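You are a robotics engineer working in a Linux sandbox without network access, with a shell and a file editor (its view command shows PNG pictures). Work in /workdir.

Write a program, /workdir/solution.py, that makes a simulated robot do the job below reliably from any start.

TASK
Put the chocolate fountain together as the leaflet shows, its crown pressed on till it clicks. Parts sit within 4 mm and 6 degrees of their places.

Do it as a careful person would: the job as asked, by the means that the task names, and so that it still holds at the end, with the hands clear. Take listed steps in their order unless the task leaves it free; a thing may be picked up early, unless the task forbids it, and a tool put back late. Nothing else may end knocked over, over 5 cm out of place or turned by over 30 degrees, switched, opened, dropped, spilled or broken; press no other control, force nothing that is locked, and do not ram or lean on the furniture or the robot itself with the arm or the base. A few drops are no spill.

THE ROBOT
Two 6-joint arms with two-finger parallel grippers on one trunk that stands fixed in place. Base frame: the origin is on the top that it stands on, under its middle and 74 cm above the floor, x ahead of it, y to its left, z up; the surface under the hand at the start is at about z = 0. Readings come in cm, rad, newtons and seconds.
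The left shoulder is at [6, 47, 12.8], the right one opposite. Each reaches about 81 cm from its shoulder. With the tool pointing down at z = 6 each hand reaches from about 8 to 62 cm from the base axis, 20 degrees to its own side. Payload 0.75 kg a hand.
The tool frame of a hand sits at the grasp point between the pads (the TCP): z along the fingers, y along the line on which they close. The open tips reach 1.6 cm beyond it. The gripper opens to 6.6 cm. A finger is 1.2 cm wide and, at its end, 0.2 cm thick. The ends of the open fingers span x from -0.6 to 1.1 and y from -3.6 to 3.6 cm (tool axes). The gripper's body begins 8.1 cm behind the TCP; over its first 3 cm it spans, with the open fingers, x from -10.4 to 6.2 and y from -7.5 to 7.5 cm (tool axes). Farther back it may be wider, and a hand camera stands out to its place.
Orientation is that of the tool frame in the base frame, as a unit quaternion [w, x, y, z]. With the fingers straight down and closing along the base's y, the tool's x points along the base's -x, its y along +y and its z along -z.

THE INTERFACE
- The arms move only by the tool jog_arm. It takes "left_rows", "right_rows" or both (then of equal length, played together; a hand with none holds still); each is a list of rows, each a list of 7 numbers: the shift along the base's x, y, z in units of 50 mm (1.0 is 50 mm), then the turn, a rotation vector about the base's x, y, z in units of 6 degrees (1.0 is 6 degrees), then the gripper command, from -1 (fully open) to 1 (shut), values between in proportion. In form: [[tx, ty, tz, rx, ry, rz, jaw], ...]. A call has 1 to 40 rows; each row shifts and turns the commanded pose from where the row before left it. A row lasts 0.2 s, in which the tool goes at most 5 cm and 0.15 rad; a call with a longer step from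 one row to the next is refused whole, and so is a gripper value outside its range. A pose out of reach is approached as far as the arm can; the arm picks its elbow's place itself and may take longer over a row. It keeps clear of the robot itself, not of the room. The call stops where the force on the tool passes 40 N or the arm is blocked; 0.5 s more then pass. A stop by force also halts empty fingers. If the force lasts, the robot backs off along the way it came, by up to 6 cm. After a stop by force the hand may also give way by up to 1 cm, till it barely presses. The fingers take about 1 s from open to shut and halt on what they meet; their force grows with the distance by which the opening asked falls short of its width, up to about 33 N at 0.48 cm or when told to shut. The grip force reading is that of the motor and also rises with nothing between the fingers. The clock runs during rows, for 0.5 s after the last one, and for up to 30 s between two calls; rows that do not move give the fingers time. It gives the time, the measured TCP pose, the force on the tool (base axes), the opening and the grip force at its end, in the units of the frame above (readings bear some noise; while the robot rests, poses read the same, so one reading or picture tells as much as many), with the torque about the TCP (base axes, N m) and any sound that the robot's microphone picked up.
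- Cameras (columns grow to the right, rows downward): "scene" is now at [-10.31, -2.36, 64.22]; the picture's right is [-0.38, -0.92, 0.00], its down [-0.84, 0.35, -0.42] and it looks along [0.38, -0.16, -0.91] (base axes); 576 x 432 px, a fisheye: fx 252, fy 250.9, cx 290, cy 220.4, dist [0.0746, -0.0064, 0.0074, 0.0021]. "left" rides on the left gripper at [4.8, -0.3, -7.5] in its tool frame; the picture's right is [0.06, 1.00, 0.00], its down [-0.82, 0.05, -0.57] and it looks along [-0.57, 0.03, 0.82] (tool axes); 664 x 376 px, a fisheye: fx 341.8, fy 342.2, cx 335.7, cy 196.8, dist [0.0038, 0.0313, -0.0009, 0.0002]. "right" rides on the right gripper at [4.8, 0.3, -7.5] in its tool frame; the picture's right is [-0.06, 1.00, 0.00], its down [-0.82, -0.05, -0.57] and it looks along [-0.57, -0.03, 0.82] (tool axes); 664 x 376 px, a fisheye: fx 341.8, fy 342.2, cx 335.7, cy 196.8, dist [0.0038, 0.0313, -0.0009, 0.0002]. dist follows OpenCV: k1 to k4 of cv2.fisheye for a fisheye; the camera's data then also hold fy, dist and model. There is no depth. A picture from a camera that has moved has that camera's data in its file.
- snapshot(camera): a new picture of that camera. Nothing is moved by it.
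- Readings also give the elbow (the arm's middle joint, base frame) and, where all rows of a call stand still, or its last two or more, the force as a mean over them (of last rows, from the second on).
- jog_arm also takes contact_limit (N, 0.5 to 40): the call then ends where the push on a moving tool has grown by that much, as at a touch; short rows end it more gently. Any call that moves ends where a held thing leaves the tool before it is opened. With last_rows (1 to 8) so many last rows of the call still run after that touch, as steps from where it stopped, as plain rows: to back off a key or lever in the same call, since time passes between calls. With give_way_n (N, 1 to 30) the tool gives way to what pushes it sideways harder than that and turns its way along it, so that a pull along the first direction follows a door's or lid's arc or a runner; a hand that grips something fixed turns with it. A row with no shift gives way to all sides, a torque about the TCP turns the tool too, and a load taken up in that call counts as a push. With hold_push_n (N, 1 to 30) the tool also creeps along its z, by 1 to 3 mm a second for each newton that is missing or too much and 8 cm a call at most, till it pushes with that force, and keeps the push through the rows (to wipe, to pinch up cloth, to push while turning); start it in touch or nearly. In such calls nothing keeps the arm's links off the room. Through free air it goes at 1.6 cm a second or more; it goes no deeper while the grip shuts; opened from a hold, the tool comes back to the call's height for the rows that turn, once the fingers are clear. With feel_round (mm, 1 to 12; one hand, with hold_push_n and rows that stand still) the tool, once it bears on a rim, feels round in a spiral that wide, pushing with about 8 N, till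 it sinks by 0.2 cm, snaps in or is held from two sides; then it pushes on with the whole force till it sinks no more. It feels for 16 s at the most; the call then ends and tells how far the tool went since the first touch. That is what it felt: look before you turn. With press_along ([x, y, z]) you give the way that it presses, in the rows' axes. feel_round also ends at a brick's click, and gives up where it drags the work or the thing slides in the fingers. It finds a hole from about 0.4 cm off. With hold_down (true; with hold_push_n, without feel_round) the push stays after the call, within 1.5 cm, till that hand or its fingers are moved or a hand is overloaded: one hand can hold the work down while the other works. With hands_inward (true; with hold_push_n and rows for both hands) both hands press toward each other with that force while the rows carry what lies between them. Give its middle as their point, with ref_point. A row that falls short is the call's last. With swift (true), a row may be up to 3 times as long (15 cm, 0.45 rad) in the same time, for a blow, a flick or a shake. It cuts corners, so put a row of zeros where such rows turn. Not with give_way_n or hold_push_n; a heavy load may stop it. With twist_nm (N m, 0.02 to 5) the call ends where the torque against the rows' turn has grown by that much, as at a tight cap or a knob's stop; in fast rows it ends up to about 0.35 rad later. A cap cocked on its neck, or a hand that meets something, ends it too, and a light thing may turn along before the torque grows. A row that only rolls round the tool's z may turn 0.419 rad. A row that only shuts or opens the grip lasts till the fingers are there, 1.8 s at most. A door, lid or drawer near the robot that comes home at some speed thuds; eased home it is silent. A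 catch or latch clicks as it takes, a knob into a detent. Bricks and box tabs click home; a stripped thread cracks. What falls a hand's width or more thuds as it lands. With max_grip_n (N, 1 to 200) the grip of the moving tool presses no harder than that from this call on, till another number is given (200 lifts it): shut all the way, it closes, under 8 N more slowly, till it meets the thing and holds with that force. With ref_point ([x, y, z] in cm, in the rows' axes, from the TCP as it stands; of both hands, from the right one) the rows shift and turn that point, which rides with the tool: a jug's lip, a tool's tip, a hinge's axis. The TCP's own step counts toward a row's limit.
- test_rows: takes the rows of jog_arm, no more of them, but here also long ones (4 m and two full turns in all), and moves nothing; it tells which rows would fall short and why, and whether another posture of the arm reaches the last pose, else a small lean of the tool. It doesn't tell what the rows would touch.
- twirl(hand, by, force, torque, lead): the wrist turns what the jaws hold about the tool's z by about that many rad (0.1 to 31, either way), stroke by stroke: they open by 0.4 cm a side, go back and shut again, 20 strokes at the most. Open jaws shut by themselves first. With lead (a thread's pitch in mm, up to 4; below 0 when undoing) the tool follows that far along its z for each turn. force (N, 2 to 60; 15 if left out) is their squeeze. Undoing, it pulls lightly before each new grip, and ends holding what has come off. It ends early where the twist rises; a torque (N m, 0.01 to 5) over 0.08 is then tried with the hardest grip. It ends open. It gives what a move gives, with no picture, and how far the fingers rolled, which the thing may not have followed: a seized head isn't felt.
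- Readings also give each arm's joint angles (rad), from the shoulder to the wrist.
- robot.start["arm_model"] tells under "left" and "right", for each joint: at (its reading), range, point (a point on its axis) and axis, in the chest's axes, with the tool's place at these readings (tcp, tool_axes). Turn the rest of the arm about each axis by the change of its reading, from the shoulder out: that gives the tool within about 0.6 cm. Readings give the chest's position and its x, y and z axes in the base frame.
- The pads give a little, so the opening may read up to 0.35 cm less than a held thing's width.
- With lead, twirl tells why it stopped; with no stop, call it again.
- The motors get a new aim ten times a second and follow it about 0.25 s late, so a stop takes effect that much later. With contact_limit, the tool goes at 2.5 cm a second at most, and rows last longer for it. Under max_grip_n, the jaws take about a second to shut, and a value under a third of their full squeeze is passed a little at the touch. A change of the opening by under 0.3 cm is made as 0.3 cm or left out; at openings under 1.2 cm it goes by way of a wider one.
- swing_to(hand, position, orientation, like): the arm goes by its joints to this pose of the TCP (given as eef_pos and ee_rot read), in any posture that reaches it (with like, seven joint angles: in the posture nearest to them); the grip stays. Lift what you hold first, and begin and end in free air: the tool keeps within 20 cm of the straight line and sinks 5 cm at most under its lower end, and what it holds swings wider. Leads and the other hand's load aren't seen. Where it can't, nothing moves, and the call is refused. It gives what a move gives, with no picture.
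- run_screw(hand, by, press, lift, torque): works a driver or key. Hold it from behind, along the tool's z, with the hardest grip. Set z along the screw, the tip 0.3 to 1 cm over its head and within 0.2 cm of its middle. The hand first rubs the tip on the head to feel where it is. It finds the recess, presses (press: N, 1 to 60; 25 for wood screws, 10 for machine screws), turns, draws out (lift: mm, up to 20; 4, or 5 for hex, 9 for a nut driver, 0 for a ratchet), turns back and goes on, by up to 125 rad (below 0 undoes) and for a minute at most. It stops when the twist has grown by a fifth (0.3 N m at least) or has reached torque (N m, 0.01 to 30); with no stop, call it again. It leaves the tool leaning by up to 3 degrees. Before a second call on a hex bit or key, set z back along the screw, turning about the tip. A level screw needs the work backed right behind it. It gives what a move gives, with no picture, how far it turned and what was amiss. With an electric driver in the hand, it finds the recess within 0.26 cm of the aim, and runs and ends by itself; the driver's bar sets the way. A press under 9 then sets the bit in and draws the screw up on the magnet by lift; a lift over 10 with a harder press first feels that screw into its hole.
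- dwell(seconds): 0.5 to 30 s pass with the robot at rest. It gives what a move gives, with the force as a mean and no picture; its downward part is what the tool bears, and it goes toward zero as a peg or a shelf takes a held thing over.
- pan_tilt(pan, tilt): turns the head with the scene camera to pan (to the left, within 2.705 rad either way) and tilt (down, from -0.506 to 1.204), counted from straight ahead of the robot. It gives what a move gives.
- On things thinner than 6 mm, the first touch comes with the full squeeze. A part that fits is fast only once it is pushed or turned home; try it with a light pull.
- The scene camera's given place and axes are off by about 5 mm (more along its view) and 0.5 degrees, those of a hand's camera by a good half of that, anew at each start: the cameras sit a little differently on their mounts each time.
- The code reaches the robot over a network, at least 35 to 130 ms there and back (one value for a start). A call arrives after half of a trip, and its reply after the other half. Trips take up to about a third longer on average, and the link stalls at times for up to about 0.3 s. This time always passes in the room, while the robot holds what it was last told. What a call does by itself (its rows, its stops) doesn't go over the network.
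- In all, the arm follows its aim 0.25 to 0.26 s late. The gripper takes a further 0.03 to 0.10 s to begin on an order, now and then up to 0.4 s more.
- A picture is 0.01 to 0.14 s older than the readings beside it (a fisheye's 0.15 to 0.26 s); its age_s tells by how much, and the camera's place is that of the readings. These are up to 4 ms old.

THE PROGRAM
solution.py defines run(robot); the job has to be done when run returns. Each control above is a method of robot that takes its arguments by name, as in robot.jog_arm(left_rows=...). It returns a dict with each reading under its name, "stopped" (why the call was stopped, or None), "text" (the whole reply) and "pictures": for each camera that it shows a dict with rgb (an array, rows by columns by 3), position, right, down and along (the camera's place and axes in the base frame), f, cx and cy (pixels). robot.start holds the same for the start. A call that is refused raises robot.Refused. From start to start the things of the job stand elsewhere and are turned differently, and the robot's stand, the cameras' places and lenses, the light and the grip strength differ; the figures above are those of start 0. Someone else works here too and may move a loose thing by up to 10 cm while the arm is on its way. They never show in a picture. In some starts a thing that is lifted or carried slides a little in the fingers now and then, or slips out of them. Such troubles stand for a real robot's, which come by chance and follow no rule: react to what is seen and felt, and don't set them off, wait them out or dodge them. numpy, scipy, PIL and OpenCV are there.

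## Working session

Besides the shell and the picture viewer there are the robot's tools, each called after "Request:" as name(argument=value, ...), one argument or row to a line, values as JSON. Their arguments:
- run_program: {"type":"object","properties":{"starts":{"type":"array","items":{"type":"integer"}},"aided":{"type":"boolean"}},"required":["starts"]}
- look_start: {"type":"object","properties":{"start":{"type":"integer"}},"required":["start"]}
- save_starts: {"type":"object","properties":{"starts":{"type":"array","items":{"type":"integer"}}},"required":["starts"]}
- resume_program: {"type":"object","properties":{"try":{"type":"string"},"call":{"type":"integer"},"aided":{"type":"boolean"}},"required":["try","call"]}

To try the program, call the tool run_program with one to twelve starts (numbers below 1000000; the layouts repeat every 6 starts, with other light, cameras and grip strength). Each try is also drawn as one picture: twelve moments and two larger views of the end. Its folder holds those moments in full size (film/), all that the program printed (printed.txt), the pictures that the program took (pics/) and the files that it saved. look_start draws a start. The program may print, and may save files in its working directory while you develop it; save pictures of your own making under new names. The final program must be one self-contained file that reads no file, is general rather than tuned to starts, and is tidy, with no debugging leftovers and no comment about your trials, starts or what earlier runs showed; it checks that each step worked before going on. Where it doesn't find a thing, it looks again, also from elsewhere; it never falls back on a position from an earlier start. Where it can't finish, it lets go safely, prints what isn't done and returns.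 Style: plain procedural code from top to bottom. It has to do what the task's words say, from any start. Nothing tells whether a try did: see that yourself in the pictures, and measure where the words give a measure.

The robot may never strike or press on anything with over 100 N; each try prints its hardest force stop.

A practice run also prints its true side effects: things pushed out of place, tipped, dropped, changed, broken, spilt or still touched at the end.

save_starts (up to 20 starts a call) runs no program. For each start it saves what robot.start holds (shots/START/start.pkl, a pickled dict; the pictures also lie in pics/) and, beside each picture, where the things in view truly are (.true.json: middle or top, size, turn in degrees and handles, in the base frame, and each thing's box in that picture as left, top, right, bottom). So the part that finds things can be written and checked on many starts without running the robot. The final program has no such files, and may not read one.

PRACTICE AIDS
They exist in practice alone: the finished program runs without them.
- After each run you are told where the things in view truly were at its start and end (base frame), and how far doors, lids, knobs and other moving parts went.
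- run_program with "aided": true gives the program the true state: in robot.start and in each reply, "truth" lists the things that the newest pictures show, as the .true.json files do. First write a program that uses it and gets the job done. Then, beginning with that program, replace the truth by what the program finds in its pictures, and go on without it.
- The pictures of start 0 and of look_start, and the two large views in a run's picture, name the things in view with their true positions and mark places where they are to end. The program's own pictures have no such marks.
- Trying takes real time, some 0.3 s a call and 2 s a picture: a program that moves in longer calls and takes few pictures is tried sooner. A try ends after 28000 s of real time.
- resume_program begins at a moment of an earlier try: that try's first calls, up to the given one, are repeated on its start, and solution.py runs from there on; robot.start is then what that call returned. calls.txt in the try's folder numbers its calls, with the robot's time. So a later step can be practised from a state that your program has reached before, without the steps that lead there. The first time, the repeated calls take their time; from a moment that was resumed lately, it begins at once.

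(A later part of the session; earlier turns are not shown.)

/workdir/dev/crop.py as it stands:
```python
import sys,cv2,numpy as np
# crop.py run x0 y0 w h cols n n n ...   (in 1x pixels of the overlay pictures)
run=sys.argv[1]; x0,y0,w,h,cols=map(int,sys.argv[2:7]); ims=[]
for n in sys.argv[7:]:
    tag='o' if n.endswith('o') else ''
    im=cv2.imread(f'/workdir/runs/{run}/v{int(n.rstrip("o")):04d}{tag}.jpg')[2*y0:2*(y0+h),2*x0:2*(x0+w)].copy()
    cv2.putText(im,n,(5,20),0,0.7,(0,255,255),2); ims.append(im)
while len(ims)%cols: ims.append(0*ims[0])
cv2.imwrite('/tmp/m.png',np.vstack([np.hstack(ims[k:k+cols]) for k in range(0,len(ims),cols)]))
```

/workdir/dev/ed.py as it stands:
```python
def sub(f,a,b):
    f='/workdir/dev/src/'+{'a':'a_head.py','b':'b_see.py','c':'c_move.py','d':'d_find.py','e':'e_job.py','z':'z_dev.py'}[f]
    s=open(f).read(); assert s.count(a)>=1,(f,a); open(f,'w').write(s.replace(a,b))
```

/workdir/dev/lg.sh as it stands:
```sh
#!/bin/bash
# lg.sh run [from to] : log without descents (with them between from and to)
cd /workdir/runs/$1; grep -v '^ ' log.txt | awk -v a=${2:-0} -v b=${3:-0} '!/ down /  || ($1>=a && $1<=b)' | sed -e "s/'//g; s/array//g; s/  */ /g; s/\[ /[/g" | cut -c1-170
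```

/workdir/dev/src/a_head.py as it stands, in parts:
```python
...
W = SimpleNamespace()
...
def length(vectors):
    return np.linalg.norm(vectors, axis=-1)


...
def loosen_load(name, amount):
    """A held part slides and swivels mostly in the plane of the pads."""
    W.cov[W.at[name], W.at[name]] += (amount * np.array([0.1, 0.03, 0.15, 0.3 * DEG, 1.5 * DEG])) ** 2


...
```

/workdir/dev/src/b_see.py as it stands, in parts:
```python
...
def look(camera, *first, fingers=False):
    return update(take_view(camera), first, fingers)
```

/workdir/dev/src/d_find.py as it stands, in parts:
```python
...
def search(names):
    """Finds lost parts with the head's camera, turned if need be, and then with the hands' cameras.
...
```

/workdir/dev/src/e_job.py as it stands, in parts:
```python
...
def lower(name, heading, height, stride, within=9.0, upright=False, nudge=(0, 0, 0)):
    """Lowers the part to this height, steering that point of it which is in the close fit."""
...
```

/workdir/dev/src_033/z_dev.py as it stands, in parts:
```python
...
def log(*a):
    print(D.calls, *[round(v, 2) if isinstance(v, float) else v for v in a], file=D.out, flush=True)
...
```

Request:
run_program(
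  starts=[22,23,24,25,26,27,28,29,30,31,32,33],
  aided=true,
)

```text
start 22: the program ran to its end; ended at 437 s after 444 calls; force stops 0; side effects: none; picture: runs/037_start22/film.png
truly, at the start (base frame, cm): fountain base middle [17.9, 2.8, 4.7], turned -83.0 degrees; fountain basin middle [9.1, 23.3, 1.7], turned -92.0 degrees; fountain column middle [28.1, 16.6, 8.3], turned -94.0 degrees; auger middle [31.9, 27.5, 9.8], turned -68.0 degrees; large tier middle [22.9, -33.0, 2.3], turned -117.0 degrees; medium tier middle [-0.5, -14.4, 2.1], turned -90.0 degrees; small tier middle [5.7, -32.2, 1.9], turned -56.0 degrees; fountain crown middle [10.0, -17.4, 1.4], turned -71.0 degrees; leaflet middle [46.2, -28.4, 13.3], turned -91.0 degrees; auger holder middle [31.9, 27.5, 1.4], turned -68.0 degrees
truly, at the end (base frame, cm): fountain base middle [17.9, 2.8, 4.7], turned -83.0 degrees; fountain basin middle [17.9, 2.9, 8.7], turned -101.0 degrees; fountain column middle [17.9, 2.9, 15.7], turned -35.0 degrees; auger middle [17.9, 2.8, 16.2], turned -51.0 degrees; large tier middle [17.9, 2.9, 13.1], turned -117.0 degrees; medium tier middle [17.9, 2.9, 17.1], turned -115.0 degrees; small tier middle [17.9, 2.9, 20.7], turned -163.0 degrees; fountain crown middle [17.9, 2.9, 24.3], turned -100.0 degrees; leaflet middle [46.2, -28.4, 13.3], turned -91.0 degrees; auger holder middle [31.8, 27.5, 1.4], turned -68.0 degrees; taper candle middle [19.9, -84.0, 7.0], turned -90.0 degrees
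The fountain is put together, and its crown has clicked.

start 23: the program ran to its end; ended at 556 s after 523 calls; force stops 0; side effects: none; picture: runs/037_start23/film.png
truly, at the start (base frame, cm): fountain base middle [19.9, 0.7, 4.7], turned -81.0 degrees; fountain basin middle [7.0, 22.5, 1.7], turned -84.0 degrees; fountain column middle [23.0, 14.2, 8.3], turned -85.0 degrees; auger middle [34.1, 25.4, 9.8], turned -81.0 degrees; large tier middle [23.3, -30.1, 2.3], turned -76.0 degrees; medium tier middle [-0.3, -12.5, 2.1], turned -81.0 degrees; small tier middle [2.7, -26.0, 1.9], turned -81.0 degrees; fountain crown middle [26.5, -14.9, 1.4], turned -91.0 degrees; auger holder middle [34.1, 25.4, 1.4], turned -81.0 degrees; leaflet middle [49.5, -21.4, 13.3], turned -107.0 degrees
truly, at the end (base frame, cm): fountain base middle [19.9, 0.7, 4.7], turned -81.0 degrees; fountain basin middle [19.9, 0.7, 8.7], turned -83.0 degrees; fountain column middle [19.9, 0.7, 15.7], turned -92.0 degrees; auger middle [19.8, 0.7, 16.2], turned -66.0 degrees; large tier middle [19.9, 0.8, 13.1], turned -68.0 degrees; medium tier middle [19.9, 0.8, 17.1], turned -119.0 degrees; small tier middle [19.9, 0.8, 20.7], turned -138.0 degrees; fountain crown middle [19.9, 0.7, 24.3], turned -74.0 degrees; auger holder middle [33.7, 25.6, 1.4], turned -81.0 degrees; taper candle middle [19.9, -84.0, 7.0], turned -90.0 degrees; leaflet middle [49.5, -21.4, 13.3], turned -107.0 degrees
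basin: the basin is not where it should be
basin: the basin has turned in the fingers
The fountain is put together, and its crown has clicked.

start 24: the program ran to its end; ended at 460 s after 467 calls; force stops 0; side effects: none; picture: runs/037_start24/film.png
truly, at the start (base frame, cm): fountain base middle [18.3, 1.1, 4.7], turned -94.0 degrees; fountain basin middle [4.6, 24.9, 1.7], turned -102.0 degrees; fountain column middle [35.3, 12.1, 8.3], turned -75.0 degrees; auger middle [32.6, 29.9, 9.8], turned -92.0 degrees; large tier middle [24.4, -31.0, 2.3], turned -91.0 degrees; medium tier middle [10.0, -16.1, 2.1], turned -85.0 degrees; small tier middle [7.8, -32.5, 1.9], turned -119.0 degrees; fountain crown middle [23.1, -18.1, 1.4], turned -88.0 degrees; auger holder middle [32.6, 29.9, 1.4], turned -92.0 degrees; leaflet middle [45.3, -17.4, 13.3], turned -96.0 degrees
truly, at the end (base frame, cm): fountain base middle [18.3, 1.1, 4.7], turned -94.0 degrees; fountain basin middle [18.3, 1.2, 8.7], turned -70.0 degrees; fountain column middle [18.3, 1.2, 15.7], turned -49.0 degrees; auger middle [18.3, 1.1, 16.2], turned -67.0 degrees; large tier middle [18.4, 1.3, 13.1], turned -70.0 degrees; medium tier middle [18.4, 1.3, 17.1], turned -97.0 degrees; small tier middle [18.3, 1.2, 20.7], turned 134.0 degrees; fountain crown middle [18.3, 1.2, 24.3], turned -81.0 degrees; auger holder middle [32.3, 30.0, 1.4], turned -92.0 degrees; taper candle middle [19.9, -84.0, 7.0], turned -90.0 degrees
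The fountain is put together, and its crown has clicked.

start 25: the program ran to its end; ended at 565 s after 546 calls; force stops 0; side effects: none; picture: runs/037_start25/film.png
truly, at the start (base frame, cm): fountain base middle [16.6, 3.5, 4.7], turned -78.0 degrees; fountain basin middle [6.6, 25.0, 1.7], turned -89.0 degrees; fountain column middle [30.8, 14.2, 8.3], turned -115.0 degrees; auger middle [32.2, 25.7, 9.8], turned -73.0 degrees; large tier middle [20.6, -33.8, 2.3], turned -75.0 degrees; medium tier middle [0.4, -18.4, 2.1], turned -94.0 degrees; small tier middle [1.9, -31.4, 1.9], turned -95.0 degrees; fountain crown middle [17.1, -17.0, 1.4], turned -57.0 degrees; leaflet middle [50.5, -18.6, 13.3], turned -105.0 degrees; auger holder middle [32.2, 25.7, 1.4], turned -73.0 degrees
truly, at the end (base frame, cm): fountain base middle [16.6, 3.5, 4.7], turned -78.0 degrees; fountain basin middle [16.6, 3.5, 8.7], turned -30.0 degrees; fountain column middle [16.6, 3.5, 15.7], turned -55.0 degrees; auger middle [16.6, 3.4, 16.2], turned -51.0 degrees; large tier middle [16.7, 3.5, 13.1], turned -97.0 degrees; medium tier middle [16.7, 3.6, 17.1], turned -125.0 degrees; small tier middle [16.7, 3.6, 20.7], turned 169.0 degrees; fountain crown middle [16.6, 3.5, 24.3], turned -91.0 degrees; auger holder middle [31.8, 25.8, 1.4], turned -73.0 degrees; taper candle middle [19.9, -84.0, 7.0], turned -90.0 degrees
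basin: the basin is not where it should be
basin: the basin has turned in the fingers
The fountain is put together, and its crown has clicked.

start 26: the program ran to its end; ended at 463 s after 444 calls; force stops 0; side effects: none; picture: runs/037_start26/film.png
truly, at the start (base frame, cm): fountain base middle [14.9, 3.6, 4.7], turned -94.0 degrees; fountain basin middle [7.4, 26.1, 1.7], turned -74.0 degrees; fountain column middle [25.2, 20.0, 8.3], turned -78.0 degrees; auger middle [25.0, 29.9, 9.8], turned -94.0 degrees; large tier middle [19.0, -31.3, 2.3], turned -92.0 degrees; medium tier middle [-0.4, -15.1, 2.1], turned -84.0 degrees; small tier middle [1.3, -28.4, 1.9], turned -108.0 degrees; fountain crown middle [13.3, -14.9, 1.4], turned -110.0 degrees; leaflet middle [44.1, -19.5, 13.3], turned -97.0 degrees; auger holder middle [25.0, 29.9, 1.4], turned -94.0 degrees
truly, at the end (base frame, cm): fountain base middle [14.9, 3.6, 4.7], turned -94.0 degrees; fountain basin middle [14.9, 3.7, 8.7], turned -50.0 degrees; fountain column middle [15.0, 3.7, 15.7], turned -18.0 degrees; auger middle [14.9, 3.6, 16.2], turned -74.0 degrees; large tier middle [15.0, 3.8, 13.1], turned 165.0 degrees; medium tier middle [15.0, 3.7, 17.1], turned -107.0 degrees; small tier middle [15.0, 3.7, 20.7], turned -171.0 degrees; fountain crown middle [15.0, 3.7, 24.3], turned -141.0 degrees; auger holder middle [24.6, 30.0, 1.4], turned -95.0 degrees; leaflet middle [44.1, -19.5, 13.3], turned -97.0 degrees; taper candle middle [19.9, -84.0, 7.0], turned -90.0 degrees
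The fountain is put together, and its crown has clicked.

start 27: the program ran to its end; ended at 463 s after 443 calls; force stops 0; side effects: none; picture: runs/037_start27/film.png
truly, at the start (base frame, cm): fountain base middle [16.2, 1.2, 4.7], turned -104.0 degrees; fountain basin middle [3.5, 23.4, 1.7], turned -95.0 degrees; fountain column middle [19.7, 20.5, 8.3], turned -56.0 degrees; auger middle [30.4, 17.7, 9.8], turned -80.0 degrees; large tier middle [18.8, -28.3, 2.3], turned -93.0 degrees; medium tier middle [1.7, -16.5, 2.1], turned -99.0 degrees; small tier middle [1.9, -30.2, 1.9], turned -82.0 degrees; fountain crown middle [12.5, -14.5, 1.4], turned -90.0 degrees; auger holder middle [30.4, 17.7, 1.4], turned -80.0 degrees; leaflet middle [47.6, -19.3, 13.3], turned -105.0 degrees
truly, at the end (base frame, cm): fountain base middle [16.2, 1.2, 4.7], turned -104.0 degrees; fountain basin middle [16.2, 1.3, 8.7], turned -64.0 degrees; fountain column middle [16.2, 1.3, 15.7], turned -71.0 degrees; auger middle [16.2, 1.2, 16.2], turned -73.0 degrees; large tier middle [16.2, 1.4, 13.1], turned 162.0 degrees; medium tier middle [16.2, 1.3, 17.1], turned -141.0 degrees; small tier middle [16.2, 1.3, 20.7], turned -170.0 degrees; fountain crown middle [16.2, 1.3, 24.3], turned -97.0 degrees; taper candle middle [19.9, -84.0, 7.0], turned -90.0 degrees
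The fountain is put together, and its crown has clicked.

start 28: the program ran to its end; ended at 486 s after 458 calls; force stops 0; side effects: none; picture: runs/037_start28/film.png
truly, at the start (base frame, cm): fountain base middle [17.9, 2.8, 4.7], turned -83.0 degrees; fountain basin middle [9.1, 23.3, 1.7], turned -92.0 degrees; fountain column middle [28.1, 16.6, 8.3], turned -94.0 degrees; auger middle [31.9, 27.5, 9.8], turned -68.0 degrees; large tier middle [22.9, -33.0, 2.3], turned -117.0 degrees; medium tier middle [-0.5, -14.4, 2.1], turned -90.0 degrees; small tier middle [5.7, -32.2, 1.9], turned -56.0 degrees; fountain crown middle [10.0, -17.4, 1.4], turned -71.0 degrees; leaflet middle [46.2, -28.4, 13.3], turned -91.0 degrees; auger holder middle [31.9, 27.5, 1.4], turned -68.0 degrees
truly, at the end (base frame, cm): fountain base middle [17.9, 2.8, 4.7], turned -83.0 degrees; fountain basin middle [17.8, 2.8, 8.7], turned -103.0 degrees; fountain column middle [17.8, 2.9, 15.7], turned -36.0 degrees; auger middle [17.9, 2.8, 16.2], turned -51.0 degrees; large tier middle [17.8, 2.8, 13.1], turned -114.0 degrees; medium tier middle [17.8, 2.8, 17.1], turned -116.0 degrees; small tier middle [17.8, 2.9, 20.7], turned -160.0 degrees; fountain crown middle [17.8, 2.9, 24.3], turned -98.0 degrees; leaflet middle [46.2, -28.4, 13.3], turned -91.0 degrees; auger holder middle [31.5, 27.6, 1.4], turned -68.0 degrees; taper candle middle [19.9, -84.0, 7.0], turned -90.0 degrees
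The fountain is put together, and its crown has clicked.

start 29: the program ran to its end; ended at 473 s after 449 calls; force stops 0; side effects: none; picture: runs/037_start29/film.png
truly, at the start (base frame, cm): fountain base middle [19.9, 0.7, 4.7], turned -81.0 degrees; fountain basin middle [7.0, 22.5, 1.7], turned -84.0 degrees; fountain column middle [23.0, 14.2, 8.3], turned -85.0 degrees; auger middle [34.1, 25.4, 9.8], turned -81.0 degrees; large tier middle [23.3, -30.1, 2.3], turned -76.0 degrees; medium tier middle [-0.3, -12.5, 2.1], turned -81.0 degrees; small tier middle [2.7, -26.0, 1.9], turned -81.0 degrees; fountain crown middle [26.5, -14.9, 1.4], turned -91.0 degrees; leaflet middle [49.5, -21.4, 13.3], turned -107.0 degrees; auger holder middle [34.1, 25.4, 1.4], turned -81.0 degrees
truly, at the end (base frame, cm): fountain base middle [19.9, 0.7, 4.7], turned -81.0 degrees; fountain basin middle [19.9, 0.7, 8.7], turned -69.0 degrees; fountain column middle [19.9, 0.8, 15.7], turned -38.0 degrees; auger middle [19.9, 0.7, 16.2], turned -68.0 degrees; large tier middle [20.0, 0.8, 13.1], turned -66.0 degrees; medium tier middle [20.0, 0.8, 17.1], turned -119.0 degrees; small tier middle [19.9, 0.8, 20.7], turned -137.0 degrees; fountain crown middle [19.9, 0.8, 24.3], turned -74.0 degrees; auger holder middle [33.7, 25.5, 1.4], turned -81.0 degrees; taper candle middle [19.9, -84.0, 7.0], turned -90.0 degrees; leaflet middle [49.5, -21.4, 13.3], turned -107.0 degrees
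The fountain is put together, and its crown has clicked.

start 30: the program ran to its end; ended at 482 s after 487 calls; force stops 0; side effects: none; picture: runs/037_start30/film.png
truly, at the start (base frame, cm): fountain base middle [18.3, 1.1, 4.7], turned -94.0 degrees; fountain basin middle [4.6, 24.9, 1.7], turned -102.0 degrees; fountain column middle [35.3, 12.1, 8.3], turned -75.0 degrees; auger middle [32.6, 29.9, 9.8], turned -91.0 degrees; large tier middle [24.4, -31.0, 2.3], turned -91.0 degrees; medium tier middle [10.0, -16.1, 2.1], turned -85.0 degrees; small tier middle [7.8, -32.5, 1.9], turned -119.0 degrees; fountain crown middle [23.1, -18.0, 1.4], turned -88.0 degrees; leaflet middle [45.3, -17.4, 13.3], turned -96.0 degrees; auger holder middle [32.6, 29.9, 1.4], turned -92.0 degrees
truly, at the end (base frame, cm): fountain base middle [18.3, 1.1, 4.7], turned -94.0 degrees; fountain basin middle [18.4, 1.2, 8.7], turned -69.0 degrees; fountain column middle [18.4, 1.2, 15.7], turned -49.0 degrees; auger middle [18.3, 1.1, 16.2], turned -71.0 degrees; large tier middle [18.4, 1.3, 13.1], turned -85.0 degrees; medium tier middle [18.3, 1.2, 17.1], turned -102.0 degrees; small tier middle [18.4, 1.2, 20.7], turned 134.0 degrees; fountain crown middle [18.4, 1.2, 24.3], turned -74.0 degrees; auger holder middle [32.3, 30.0, 1.4], turned -92.0 degrees; taper candle middle [19.9, -84.0, 7.0], turned -90.0 degrees
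The fountain is put together, and its crown has clicked.

start 31: the program ran to its end; ended at 532 s after 511 calls; force stops 0; side effects: none; picture: runs/037_start31/film.png
truly, at the start (base frame, cm): fountain base middle [16.6, 3.5, 4.7], turned -78.0 degrees; fountain basin middle [6.6, 25.0, 1.7], turned -89.0 degrees; fountain column middle [30.8, 14.2, 8.3], turned -115.0 degrees; auger middle [32.2, 25.7, 9.8], turned -73.0 degrees; large tier middle [20.6, -33.8, 2.3], turned -75.0 degrees; medium tier middle [0.4, -18.4, 2.1], turned -94.0 degrees; small tier middle [1.9, -31.4, 1.9], turned -95.0 degrees; fountain crown middle [17.1, -17.0, 1.4], turned -57.0 degrees; auger holder middle [32.2, 25.7, 1.4], turned -73.0 degrees; leaflet middle [50.5, -18.6, 13.3], turned -105.0 degrees
truly, at the end (base frame, cm): fountain base middle [16.6, 3.5, 4.7], turned -78.0 degrees; fountain basin middle [16.5, 3.5, 8.7], turned -41.0 degrees; fountain column middle [16.6, 3.5, 15.7], turned -65.0 degrees; auger middle [16.6, 3.5, 16.2], turned -69.0 degrees; large tier middle [16.6, 3.4, 13.1], turned -97.0 degrees; medium tier middle [16.6, 3.4, 17.1], turned -126.0 degrees; small tier middle [16.6, 3.5, 20.7], turned -162.0 degrees; fountain crown middle [16.6, 3.5, 24.3], turned -91.0 degrees; auger holder middle [31.9, 25.8, 1.4], turned -73.0 degrees; taper candle middle [19.9, -84.0, 7.0], turned -90.0 degrees
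small tier: the small tier is not where it should be
The fountain is put together, and its crown has clicked.

start 32: the program ran to its end; ended at 459 s after 439 calls; force stops 0; side effects: none; picture: runs/037_start32/film.png
truly, at the start (base frame, cm): fountain base middle [14.9, 3.6, 4.7], turned -94.0 degrees; fountain basin middle [7.4, 26.1, 1.7], turned -74.0 degrees; fountain column middle [25.2, 20.0, 8.3], turned -78.0 degrees; auger middle [25.0, 29.9, 9.8], turned -94.0 degrees; large tier middle [19.0, -31.3, 2.3], turned -92.0 degrees; medium tier middle [-0.4, -15.1, 2.1], turned -84.0 degrees; small tier middle [1.3, -28.4, 1.9], turned -108.0 degrees; fountain crown middle [13.3, -14.9, 1.4], turned -110.0 degrees; leaflet middle [44.1, -19.5, 13.3], turned -97.0 degrees; auger holder middle [25.0, 29.9, 1.4], turned -94.0 degrees
truly, at the end (base frame, cm): fountain base middle [14.9, 3.6, 4.7], turned -94.0 degrees; fountain basin middle [15.0, 3.6, 8.7], turned -47.0 degrees; fountain column middle [15.0, 3.7, 15.7], turned -21.0 degrees; auger middle [14.9, 3.6, 16.2], turned -74.0 degrees; large tier middle [15.0, 3.6, 13.1], turned 164.0 degrees; medium tier middle [15.0, 3.7, 17.1], turned -107.0 degrees; small tier middle [14.9, 3.7, 20.7], turned -172.0 degrees; fountain crown middle [15.0, 3.7, 24.3], turned -141.0 degrees; auger holder middle [24.7, 29.9, 1.4], turned -94.0 degrees; leaflet middle [44.1, -19.5, 13.3], turned -97.0 degrees; taper candle middle [19.9, -84.0, 7.0], turned -90.0 degrees
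The fountain is put together, and its crown has clicked.

start 33: the program ran to its end; ended at 481 s after 476 calls; force stops 0; side effects: none; picture: runs/037_start33/film.png
truly, at the start (base frame, cm): fountain base middle [16.2, 1.2, 4.7], turned -104.0 degrees; fountain basin middle [3.6, 23.4, 1.7], turned -95.0 degrees; fountain column middle [19.7, 20.5, 8.3], turned -56.0 degrees; auger middle [30.4, 17.7, 9.8], turned -80.0 degrees; large tier middle [18.8, -28.3, 2.3], turned -93.0 degrees; medium tier middle [1.7, -16.5, 2.1], turned -99.0 degrees; small tier middle [1.9, -30.2, 1.9], turned -82.0 degrees; fountain crown middle [12.4, -14.5, 1.4], turned -90.0 degrees; auger holder middle [30.4, 17.7, 1.4], turned -80.0 degrees; leaflet middle [47.6, -19.3, 13.3], turned -105.0 degrees
truly, at the end (base frame, cm): fountain base middle [16.2, 1.2, 4.7], turned -104.0 degrees; fountain basin middle [16.2, 1.2, 8.7], turned -63.0 degrees; fountain column middle [16.2, 1.3, 15.7], turned -64.0 degrees; auger middle [16.2, 1.2, 16.2], turned -74.0 degrees; large tier middle [16.3, 1.3, 13.1], turned -93.0 degrees; medium tier middle [16.2, 1.2, 17.1], turned -140.0 degrees; small tier middle [16.2, 1.3, 20.7], turned -161.0 degrees; fountain crown middle [16.2, 1.3, 24.3], turned -97.0 degrees; taper candle middle [19.9, -84.0, 7.0], turned -90.0 degrees; taper candle middle [14.1, -84.0, 7.0], turned -90.0 degrees
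The fountain is put together, and its crown has clicked.
```

```bash
cd /workdir/dev; cat > sm.sh <<'E'
#!/bin/bash
for d in /workdir/runs/$1_start*; do r=$(basename $d); echo "== $r"; ./lg.sh $r | grep -E "TROUBLE|caught|MISSING|!! jog_arm [^N]|Traceback|press (2|3)" | cut -c1-150; done
E
chmod +x sm.sh; ./sm.sh 037; ./lg.sh 037_start23 | awk '$1>=36 && $1<=125' | cut -c1-200
```

```text
== 037_start22
== 037_start23
80 caught 9.09
82 look left [base] basin d=[-0.3 -0.22 0.02] tilt 1.8/17 base d=[-0.43 -0.29 -0.02] tilt 0.1/0 MISSING [basin]
83 look left [base] basin d=[-0.3 -0.23 0.03] tilt 1.8/17 base d=[-0.43 -0.28 -0.02] tilt 0.1/0 MISSING [basin]
84 look left [base] basin d=[-0.3 -0.23 0.05] tilt 1.8/17 base d=[-0.44 -0.28 -0.03] tilt 0.1/0 MISSING [basin]
84 TROUBLE the basin is not where it should be
109 TROUBLE the basin has turned in the fingers
== 037_start24
4 look scene [] colum d=[-0.05 0.65 0.02] tilt 0.0/0 MISSING [column]
4 look scene [] colum d=[-31.3 -37.6 0.02] tilt 0.0/0 MISSING [column]
4 look scene [] colum d=[-3.05 -0.1 0.02] tilt 0.0/0 MISSING [column]
355 look right [basin, colum, auger] mediu d=[0.1 0.09 -0.04] tilt 0.1/0 MISSING [medium tier]
== 037_start25
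82 caught 8.86
84 look left [base] basin d=[-0.27 0.02 0.05] tilt 1.3/20 base d=[-0.3 -0.25 -0.01] tilt 0.2/0 MISSING [basin]
85 look left [base] basin d=[-0.27 0.01 -0.03] tilt 1.3/20 base d=[-0.3 -0.25 -0.02] tilt 0.2/0 MISSING [basin]
86 look left [base] basin d=[-0.26 0. -0.01] tilt 1.3/19 base d=[-0.3 -0.24 -0.03] tilt 0.2/0 MISSING [basin]
86 TROUBLE the basin is not where it should be
98 look left [] basin d=[-0.29 0. 0.03] tilt 0.5/19 base d=[-0.29 -0.16 -0.03] tilt 0.2/0 MISSING [basin]
99 look left [] basin d=[-0.29 0. 0.03] tilt 0.5/19 base d=[-0.29 -0.16 -0.03] tilt 0.2/0 MISSING [basin]
103 caught 10.82
105 TROUBLE the basin has turned in the fingers
366 look right [basin, colum, auger] large d=[-0.55 -0.15 -0.14] tilt 0.2/0 MISSING [large tier]
== 037_start26
== 037_start27
114 look right [] basin d=[0.33 -0.13 0.3 ] tilt 0.3/0 MISSING [basin]
== 037_start28
318 look right [basin, colum, auger] mediu d=[0.09 0.05 0.33] tilt 0.8/1 base d=[0.09 0.08 -0.11] tilt 0.0/0 MISSING [medium tier]
== 037_start29
343 look right [basin, colum, auger] mediu d=[-0.56 -0.29 -0.04] tilt 0.0/0 MISSING [medium tier]
== 037_start30
407 caught 14.6
== 037_start31
129 caught 2.4
386 look right [] small d=[3.89 -5.36 0.01] tilt 0.1/0 MISSING [small tier]
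387 look right [] small d=[3.89 -5.36 0.01] tilt 0.1/0 MISSING [small tier]
388 look right [] small d=[3.89 -5.36 0.01] tilt 0.1/0 MISSING [small tier]
388 TROUBLE the small tier is not where it should be
== 037_start32
42 look left [] basin d=[2.75 0.49 0.01] tilt 0.1/0 MISSING [basin]
43 look left [] basin d=[2.75 0.49 0.01] tilt 0.1/0 MISSING [basin]
== 037_start33
271 look right [basin, auger] large d=[0.27 0.04 -0.1 ] tilt 0.1/0 MISSING [large tier]
392 caught 14.56
36 look left [basin, base, colum, mediu, small] basin d=[-0.08 -0.14 0.01] tilt 0.0/0 
37 go left [15.27 -2.16 20.39] heading 205 lean 20 room 9.9 slack 0.06 keys 2 top 23 way room 8.0 margin 1.2 failed 0
39 look left [base, basin, colum, large] base d=[-0.42 -0.3 0.01] tilt 0.1/0 
39 ===== basin t=51 wall 124
41 go left [7.41 22.64 9.11] heading 208 lean 35 room 3.4 slack 0.29 keys 4 top 20 way room 5.6 margin 1.2 failed 0
43 look left [basin] basin d=[-0.02 -0.17 0.01] tilt 0.1/0 
48 look left [basin] basin d=[0.01 -0.16 0. ] tilt 0.1/0 
53 gripped 5.51 33.1 (([0.05, 0.12, -0.01]), ([0. , 0. , -0.01]))
55 look left [basin] basin d=[0.05 -0.15 -0.02] tilt 1.6/1 base d=[-0.43 -0.3 0.01] tilt 0.1/0 
57 go left [19.81 0.71 15.13] heading 224 lean 35 room 2.1 slack 0.26 keys 4 top 23 way room 2.6 margin 1.2 failed 0
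63 look left [basin, base] basin d=[-0.39 -0.28 0.07] tilt 0.1/0 base d=[-0.41 -0.3 -0. ] tilt 0.1/0 
66 look left [basin, base] basin d=[-0.4 -0.3 0.07] tilt 0.3/0 base d=[-0.42 -0.3 -0.01] tilt 0.1/0 
80 caught 9.09
82 look left [base] basin d=[-0.3 -0.22 0.02] tilt 1.8/17 base d=[-0.43 -0.29 -0.02] tilt 0.1/0 MISSING [basin]
83 look left [base] basin d=[-0.3 -0.23 0.03] tilt 1.8/17 base d=[-0.43 -0.28 -0.02] tilt 0.1/0 MISSING [basin]
84 look left [base] basin d=[-0.3 -0.23 0.05] tilt 1.8/17 base d=[-0.44 -0.28 -0.03] tilt 0.1/0 MISSING [basin]
84 TROUBLE the basin is not where it should be
86 !! test_rows None [left hand would fall short: row 2, 3 (row 2: joint 5 at its end (1 is at the shoulder); short by 5.1 cm and 0.07 rad; no clear posture reaches the l
87 !! test_rows None [left hand would fall short: row 2, 3 (row 2: joint 5 at its end (1 is at the shoulder); short by 9.7 cm and 0.209 rad; another posture of the arm re
88 !! test_rows None [left hand would fall short: row 3 (row 3: joint 5 at its end (1 is at the shoulder); short by 0.3 cm and 0.75 rad; another posture of the arm reache
89 !! test_rows None [left hand would fall short: row 2 (row 2: joint 5 at its end (1 is at the shoulder); short by 12.4 cm and 0.367 rad; another posture of the arm reac
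90 !! test_rows None [left hand would fall short: row 3 (row 3: joint 5 at its end (1 is at the shoulder); short by 0.3 cm and 1.117 rad; another posture of the arm reach
91 !! test_rows None [left hand would fall short: row 2, 3 (row 2: joint 5 at its end (1 is at the shoulder); short by 1.3 cm and 0.017 rad; no clear posture reaches the 
92 !! test_rows None [left hand would fall short: row 2 (row 2: joint 5 at its end (1 is at the shoulder); short by 16.6 cm and 0.611 rad; another posture of the arm reac
93 !! test_rows None [left hand would fall short: row 3 (row 3: joint 5 at its end (1 is at the shoulder); short by 0.3 cm and 1.449 rad; another posture of the arm reach
94 go left [24. 50. 25.] heading 220 lean 35 room 10.1 slack 0.06 keys 4 top 25 way room 3.1 margin 1.2 failed 5
97 look scene [base, colum, large, mediu, small, crown] 
99 go left [19.82 0.71 15.12] heading 224 lean 35 room 2.1 slack 0.26 keys 4 top 27 way room 2.6 margin 1.2 failed 0
104 look left [basin, base] basin d=[-0.33 -0.27 0.07] tilt 15.0/16 base d=[-0.4 -0.3 -0.03] tilt 0.1/0 
109 look left [basin, base] basin d=[-0.28 -0.28 0.07] tilt 1.8/2 base d=[-0.4 -0.31 -0.04] tilt 0.1/0 
109 TROUBLE the basin has turned in the fingers
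111 go left [7.4 22.56 8.11] heading 210 lean 35 room 4.1 slack 0.28 keys 4 top 22 way room 2.2 margin 1.2 failed 0
```

```bash
cd /workdir/dev; ./lg.sh 037_start23 66 81 | awk '$1>=63 && $1<=82' | cut -c1-200; ./lg.sh 037_start25 66 83 | awk '$1>=60 && $1<=84' | cut -c1-200; python3 crop.py 037_start23 150 30 380 300 2 66 82 104 109
```

```text
63 look left [basin, base] basin d=[-0.39 -0.28 0.07] tilt 0.1/0 base d=[-0.41 -0.3 -0. ] tilt 0.1/0 
66 look left [basin, base] basin d=[-0.4 -0.3 0.07] tilt 0.3/0 base d=[-0.42 -0.3 -0.01] tilt 0.1/0 
66 down [-0.12 -0.01 -0.93] [-0.31 0.03 0.44] owed 0.00 F [-1.1, 3.3, -2.2]
67 down [-0.11 -0.08 -0.5 ] [-0.23 0.02 -0.08] owed 0.00 F [1.0, -1.4, -1.7]
68 down [0.11 -0.03 0.07] [0. 0.12 -0.05] owed 0.00 F [-0.5, -0.7, -0.8]
69 down [0.15 -0.1 0.24] [-0.02 0.07 -0.2 ] owed 0.00 F [-0.1, 0.1, -0.7]
70 down [0.12 -0.04 0.33] [0.16 0.3 -0.14] owed 0.00 F [2.4, -0.6, 2.6]
71 down [0.12 -0.12 0.31] [-0.17 -0.17 0.27] owed 0.00 F [-2.6, 3.7, -2.0]
72 down [0.11 -0.12 0.31] [-0.25 -0.16 0.44] owed 0.00 F [-2.6, 4.1, -2.6]
73 down [0.04 -0.01 0.15] [-0.26 -0.24 0.74] owed 0.01 F [-4.1, 4.7, -3.2]
73 down [0.04 -0.01 -1. ] [-0.26 -0.24 0.74] owed 0.00 F [-4.1, 4.7, -3.2]
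74 down [-0.01 0.09 -0.75] [-0.47 -0.32 0.8 ] owed 0.02 F [-3.7, 6.5, -2.0]
75 down [-0.01 0.09 -0.75] [-0.48 -0.37 0.66] owed 0.32 F [0.0, 4.3, 3.9]
76 down [0.04 0.14 -0.67] [-0.05 -0.58 0.56] owed 0.55 F [-0.3, 1.6, 5.6]
77 down [0.05 0.15 -0.66] [-0.05 -0.58 0.56] owed 0.79 F [-4.7, 6.2, 6.2]
78 down [0.11 0.22 -0.55] [-0.1 -0.76 0.57] owed 0.93 F [-3.5, 7.5, 6.1]
79 down [0.14 0.24 -0.5 ] [-0.13 -0.89 0.38] owed 1.12 F [-4.9, 9.3, 6.5]
80 caught 9.09
82 look left [base] basin d=[-0.3 -0.22 0.02] tilt 1.8/17 base d=[-0.43 -0.29 -0.02] tilt 0.1/0 MISSING [basin]
62 look left [basin, base] basin d=[-0.29 -0.11 -0.07] tilt 0.6/0 base d=[-0.31 -0.18 -0. ] tilt 0.2/0 
66 look left [basin, base] basin d=[-0.3 -0.2 0.1] tilt 0.7/0 base d=[-0.3 -0.22 0. ] tilt 0.2/0 
66 down [-0.19 -0. -0.94] [0.71 0.15 0.12] owed 0.00 F [0.2, -0.2, -2.2]
67 down [0.03 -0.06 -0.37] [0.88 -0.06 -0.28] owed 0.00 F [0.7, -0.4, -0.4]
68 down [0.09 -0.07 0.08] [0.81 -0.1 -0.07] owed 0.00 F [0.3, -0.2, 0.1]
69 down [0.11 -0.11 0.2 ] [0.84 -0.14 -0.12] owed 0.00 F [1.8, -0.2, -1.1]
70 down [0.05 -0.15 0.34] [0.46 -0.08 -0.23] owed 0.00 F [-0.9, 3.6, -2.7]
71 down [0.06 -0.16 0.33] [0.21 0.04 -0.35] owed 0.00 F [-1.0, 3.0, -2.0]
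72 down [0.08 -0.12 0.27] [0.03 -0.02 -0.15] owed 0.00 F [-2.3, 4.5, -3.5]
73 down [0.06 -0.02 0.14] [0.02 -0.01 -0.17] owed 0.00 F [-1.6, 5.3, -2.9]
73 down [0.05 -0.02 -1.01] [0.02 -0.01 -0.17] owed 0.00 F [-1.6, 5.3, -2.9]
74 down [0.08 0.01 -0.83] [-0.09 -0.18 0.07] owed 0.13 F [-1.3, 4.1, -2.5]
75 down [0.08 0.21 -0.85] [0.63 0.17 0.37] owed 0.44 F [-0.9, -0.4, 0.3]
76 down [0.08 0.23 -0.84] [0.77 -0.05 0.36] owed 0.68 F [-0.7, 2.9, 3.4]
77 down [0.08 0.32 -0.68] [1.03 -0.04 0.35] owed 0.39 F [-1.3, 1.2, 2.5]
78 down [0.08 0.34 -0.56] [1.4 -0.14 0.39] owed 0.56 F [-1.2, -0.3, 5.1]
79 down [0.09 0.37 -0.51] [1.5 -0.09 0.37] owed 0.76 F [-2.0, 0.9, 6.1]
80 down [0.09 0.37 -0.42] [1.47 -0.24 0.43] owed 0.92 F [-3.4, 4.9, 8.9]
81 down [0.11 0.4 -0.4 ] [1.55 -0.37 0.39] owed 1.15 F [-3.9, 8.0, 10.5]
82 caught 8.86
84 look left [base] basin d=[-0.27 0.02 0.05] tilt 1.3/20 base d=[-0.3 -0.25 -0.01] tilt 0.2/0 MISSING [basin]
```

View /tmp/m.png

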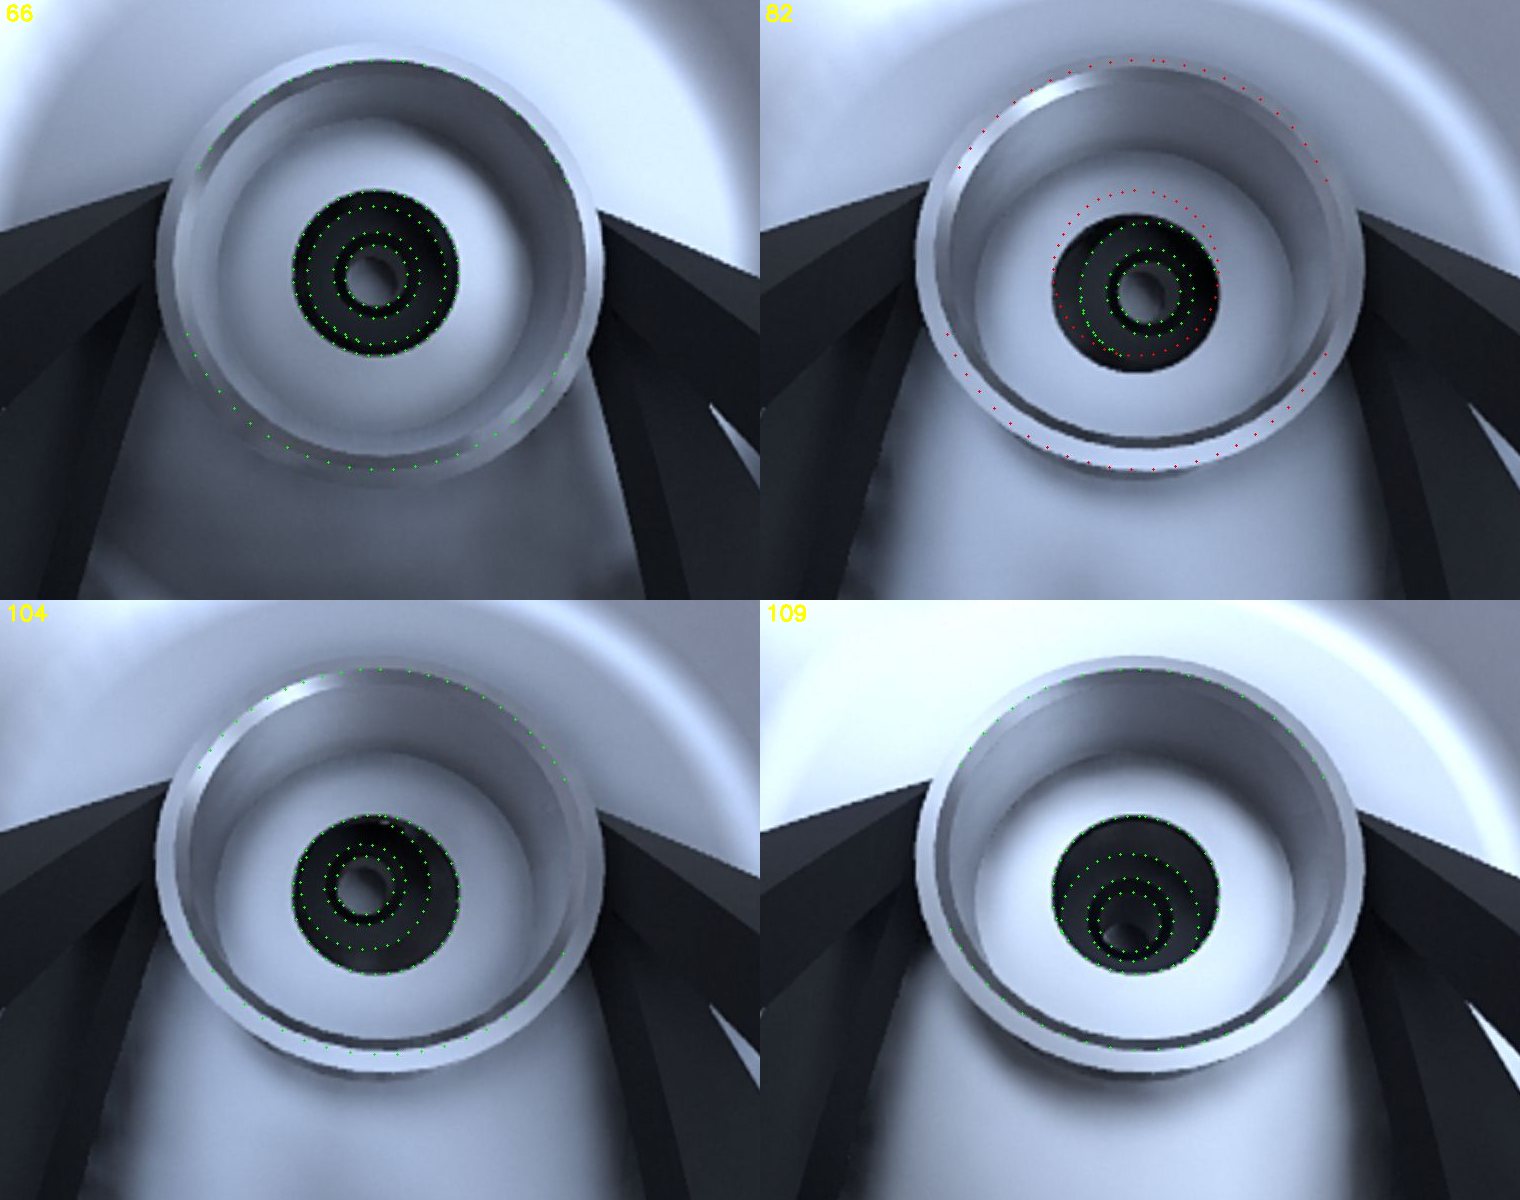

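```bash
cd /workdir/dev; cat > gates.py <<'E'
import re,sys,glob,numpy as np
np.set_printoptions(precision=2,suppress=True,linewidth=200)
rows=[]
for d in sorted(sum((glob.glob('/workdir/runs/%s_start*'%a) for a in sys.argv[1:]),[])):
    name=None; segs=[]; last=None
    for l in open(d+'/log.txt'):
        w=l.split()
        if len(w)<2: continue
        if w[1]=='=====': name=w[2]
        if w[1]=='down':
            s=np.array(re.search(r'\[([^\]]*)\]',l).group(1).split(),float)
            if last!='down' or segs[-1][1][-1][0]==int(w[0]): segs.append([name,[],None])
            segs[-1][1].append((int(w[0]),s))
        elif w[1]=='caught' and segs: segs[-1][2]='caught'
        last=w[1]
    for a,b in zip(segs,segs[1:]):
        if a[1][-1][0]==b[1][0][0] and -1.3<a[1][0][1][2]<-0.6 and len(a[1])>1 and -1.5<b[1][0][1][2]<-0.5 and b[0]!='crownx':
            A=np.array([s for _,s in a[1]]); B=np.array([s for _,s in b[1]])
            off=B[0,2]-A[-1,2]          # goal change
            z=-(B[:,2]-off)+0.35        # height over the gate
            k=np.argmax(z<0.1) if (z<0.1).any() else len(z)-1
            if abs(off+1.15)<0.1 or b[0]=='crown':
                rows.append((b[0],d[-11:],len(A),A[:,2].max(),np.hypot(*A[-1,:2]),np.hypot(*B[k,:2]),b[2]))
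for n in dict.fromkeys(r[0] for r in rows):
    R=[r for r in rows if r[0]==n]; M=np.array([r[2:6] for r in R])
    print(n,len(R),'steps %.1f overshoot mean %.2f p90 %.2f  miss at hover %.3f at gate mean %.3f p90 %.3f'%(M[:,0].mean(),M[:,1].mean(),np.percentile(M[:,1],90),M[:,2].mean(),M[:,3].mean(),np.percentile(M[:,3],90)))
    for r in R:
        if r[6]: print('    caught',r[1],np.array(r[2:6]))
E
python3 gates.py 026 027 034 037
```

```text
basin 32 steps 4.4 overshoot mean 0.10 p90 0.33  miss at hover 0.057 at gate mean 0.072 p90 0.130
    caught 037_start23 [8.   0.33 0.04 0.09]
    caught 037_start25 [8.   0.34 0.06 0.08]
column 35 steps 5.2 overshoot mean 0.10 p90 0.28  miss at hover 0.056 at gate mean 0.099 p90 0.185
    caught /026_start6 [5.   0.   0.1  0.07]
    caught /026_start6 [ 4.   -0.    0.01  0.15]
    caught 027_start10 [6.   0.15 0.11 0.23]
    caught 034_start20 [9.   0.3  0.09 0.24]
    caught 034_start22 [6.   0.21 0.09 0.07]
    caught 037_start31 [ 5.   -0.09  0.05  0.17]
auger 78 steps 5.3 overshoot mean 0.12 p90 0.31  miss at hover 0.069 at gate mean 0.139 p90 0.243
    caught 027_start13 [5.   0.24 0.09 0.05]
    caught 027_start13 [ 5.   -0.07  0.1   0.23]
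    caught 027_start13 [ 4.   -0.03  0.05  0.32]
    caught 027_start13 [ 3.   -0.02  0.06  0.43]
    caught 027_start13 [6.   0.27 0.1  0.1 ]
    caught 027_start13 [7.   0.27 0.09 0.09]
    caught 027_start13 [ 3.   -0.07  0.05  0.3 ]
    caught 027_start13 [ 4.   -0.04  0.07  0.39]
    caught 027_start13 [ 4.   -0.    0.08  0.27]
    caught 027_start13 [7.   0.12 0.06 0.13]
    caught 027_start13 [ 7.   -0.02  0.03  0.25]
    caught 027_start13 [5.   0.05 0.06 0.12]
    caught 027_start13 [6.   0.17 0.1  0.19]
    caught 027_start13 [7.   0.11 0.11 0.16]
    caught 027_start13 [7.   0.1  0.11 0.18]
    caught 027_start13 [5.   0.09 0.05 0.22]
    caught 027_start13 [ 6.   -0.04  0.04  0.2 ]
    caught 027_start13 [5.   0.03 0.06 0.2 ]
    caught 027_start13 [ 5.   -0.05  0.05  0.42]
    caught 027_start13 [ 4.   -0.    0.07  0.29]
    caught 027_start14 [8.   0.34 0.07 0.07]
large 61 steps 5.1 overshoot mean 0.09 p90 0.29  miss at hover 0.065 at gate mean 0.083 p90 0.168
    caught 026_start11 [ 7.   -0.06  0.12  0.19]
    caught 027_start10 [ 7.   -0.    0.14  0.14]
    caught 034_start17 [ 3.   -0.09  0.08  0.2 ]
medium 80 steps 5.1 overshoot mean 0.12 p90 0.35  miss at hover 0.077 at gate mean 0.094 p90 0.173
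    caught 034_start22 [7.   0.37 0.06 0.12]
small 31 steps 5.7 overshoot mean 0.12 p90 0.27  miss at hover 0.080 at gate mean 0.082 p90 0.162
    caught 027_start10 [6.   0.05 0.11 0.17]
    caught 027_start12 [ 5.   -0.06  0.1   0.16]
    caught 037_start30 [10.    0.22  0.17  0.18]
    caught 037_start33 [5.   0.12 0.07 0.14]
crown 45 steps 5.1 overshoot mean 0.08 p90 0.32  miss at hover 0.072 at gate mean 0.078 p90 0.128
```

```bash
cd /workdir/dev; python3 - <<'E'
from ed import sub
sub('c','''def descend(hand, goal, point, stride, within=9.0, upright=True):
    """Goes down to the goal in steps, steering a point of the tool to within a distance of the line above it.

    With `upright` the tool's turn is put right too. Gives False, with the pressure taken off, if something is in the way."""''',
'''def descend(hand, goal, point, stride, within=9.0, upright=True, depth=9.0):
    """Goes down to the goal in steps, steering a point of the tool to within a distance of the line above it.

    With `upright` the tool's turn is put right too. Steering ends where the point has sunk `depth` below the goal.
    Gives False, with the pressure taken off, if something is in the way."""''')
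sub('c','''            if length(shift[:2]) < within:
''','''            if length(shift[:2]) < within or shift[2] > depth:
''')
sub('e','def lower(name, heading, height, stride, within=9.0, upright=False, nudge=(0, 0, 0)):','def lower(name, heading, height, stride, within=9.0, upright=False, nudge=(0, 0, 0), depth=9.0):')
sub('e','return descend(W.hand, goal, point, stride, within, upright)','return descend(W.hand, goal, point, stride, within, upright, depth)')
sub('e','lower(name, heading, gate + 0.35, 0.4, 0.08, nudge=nudge)','lower(name, heading, gate + 0.4, 0.4, 0.08, nudge=nudge, depth=0.26)')
sub('e','''    for _ in range(3):
        seen = look(hand, name)
        if name in seen:
            return seen
        if name in W.held:
            loosen_load(name, 2)
''','''    for amount in (2, 5, 0):
        seen = look(hand, name)
        if name in seen:
            return seen
        if name in W.held:
            loosen_load(name, amount)
''')
E
./lg.sh 037_start24 | head -30 | cut -c1-150;  ./lg.sh 034_start18 | head -24 | cut -c1-150; python3 crop.py 037_start24 130 20 330 280 2 4 6
```

```text
4 look scene [] 
4 look scene [base] base d=[-0.04 0.28 0. ] tilt 0.1/0 
4 found base [18.25 1.38 0. ] score 0.99
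4 look scene [basin] basin d=[-0.36 0.22 0. ] tilt 0.1/0 
4 found basin [4.24 25.12 0. ] score 0.82
4 look scene [large] large d=[-0.1 0.71 -0. ] tilt 0.0/0 
4 found large tier [24.3 -30.29 -0. ] score 0.98
4 look scene [mediu] mediu d=[-0.04 0.36 0. ] tilt 0.0/0 
4 found medium tier [9.96 -15.74 0. ] score 1.01
4 look scene [small] small d=[0.01 0.51 -0. ] tilt 0.0/0 
4 found small tier [7.81 -31.99 -0. ] score 0.86
4 look scene [] colum d=[-0.05 0.65 0.02] tilt 0.0/0 MISSING [column]
4 look scene [] colum d=[-31.3 -37.6 0.02] tilt 0.0/0 MISSING [column]
4 look scene [] colum d=[-3.05 -0.1 0.02] tilt 0.0/0 MISSING [column]
4 look scene [crown] crown d=[-0.16 0.49 -0.05] tilt 0.0/0 
4 found crown [22.94 -17.61 -0. ] score 0.82
4 found auger [32. 30.25 0.6 ] score 0.98
4 leaflet 0.97 [45. -17.] -5.0
6 look scene [base, basin, large, mediu, small, crown] 
6 look scene [colum] colum d=[-0.59 0.1 0.03] tilt 0.0/0 
6 found column [34.71 12.2 0. ] score 0.70
7 go right [16.86 3.97 30.95] heading 135 lean 30 room 12.7 slack 0.12 keys 2 top 33 way room 12.7 margin 1.2 failed 0
9 look right [finge, base, basin, crown] base d=[-0.03 0.32 0.01] tilt 0.2/0 
10 go right [20.98 -4.05 22.12] heading 110 lean 55 room 11.6 slack 0.33 keys 2 top 31 way room 11.6 margin 1.2 failed 0
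12 look right [finge, base, basin, colum, mediu] base d=[0.03 0.28 0.02] tilt 0.1/0 
13 go right [18.85 -29.86 24.25] heading 180 lean 20 room 10.3 slack 0.36 keys 2 top 24 way room 8.3 margin 1.2 failed 0
15 look right [large, base, mediu, small, crown] large d=[0.23 0.26 0. ] tilt 0.1/0 
16 go right [10.87 -32.65 22.9 ] heading 160 lean 45 room 10.3 slack 0.25 keys 2 top 25 way room 10.3 margin 1.2 failed 0
18 look right [small, base, large, mediu] small d=[0.11 0.21 0. ] tilt 0.0/0 
19 go right [16.77 2.74 21. ] heading 155 lean 30 room 10.6 slack 0.10 keys 2 top 23 way room 10.1 margin 1.2 failed 0
4 look scene [] 
4 look scene [base] base d=[0.18 0.28 0. ] tilt 0.0/0 
4 found base [18.47 1.38 0. ] score 1.00
4 look scene [basin] basin d=[0.17 0.38 0. ] tilt 0.1/0 
4 found basin [4.77 25.28 0. ] score 0.87
4 look scene [large] large d=[0.13 0.78 -0. ] tilt 0.0/0 
4 found large tier [24.53 -30.22 -0. ] score 0.97
4 look scene [mediu] mediu d=[0.23 0.53 -0. ] tilt 0.0/0 
4 found medium tier [10.23 -15.57 -0. ] score 1.02
4 look scene [small] small d=[0.2 0.67 -0. ] tilt 0.0/0 
4 found small tier [8. -31.83 -0. ] score 0.85
4 look scene [] colum d=[0.2 0.4 0.02] tilt 0.0/0 MISSING [column]
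4 look scene [] colum d=[-2.8 -0.35 0.02] tilt 0.0/0 MISSING [column]
4 look scene [crown] crown d=[0.22 0.39 -0.05] tilt 0.0/0 
4 found crown [23.32 -17.61 -0. ] score 0.84
4 found auger [32.25 30. 0.6 ] score 1.04
4 leaflet 0.99 [46. -17.] -7.5
6 look scene [base, basin, large, mediu, small, crown] 
6 look scene [colum] colum d=[-0.64 0.1 0.03] tilt 0.0/0 
6 found column [34.67 12.21 0. ] score 0.77
7 go right [16.76 3.88 30.89] heading 135 lean 30 room 12.6 slack 0.12 keys 2 top 33 way room 12.6 margin 1.2 failed 0
9 look right [finge, base, basin, mediu, crown] base d=[-0.09 0.3 0.01] tilt 0.2/0 
10 go right [20.84 -4.14 22.04] heading 110 lean 55 room 12.5 slack 0.33 keys 2 top 31 way room 12.5 margin 1.2 failed 0
12 look right [finge, base, basin, colum, mediu] base d=[-0.02 0.25 0.02] tilt 0.1/0 
```

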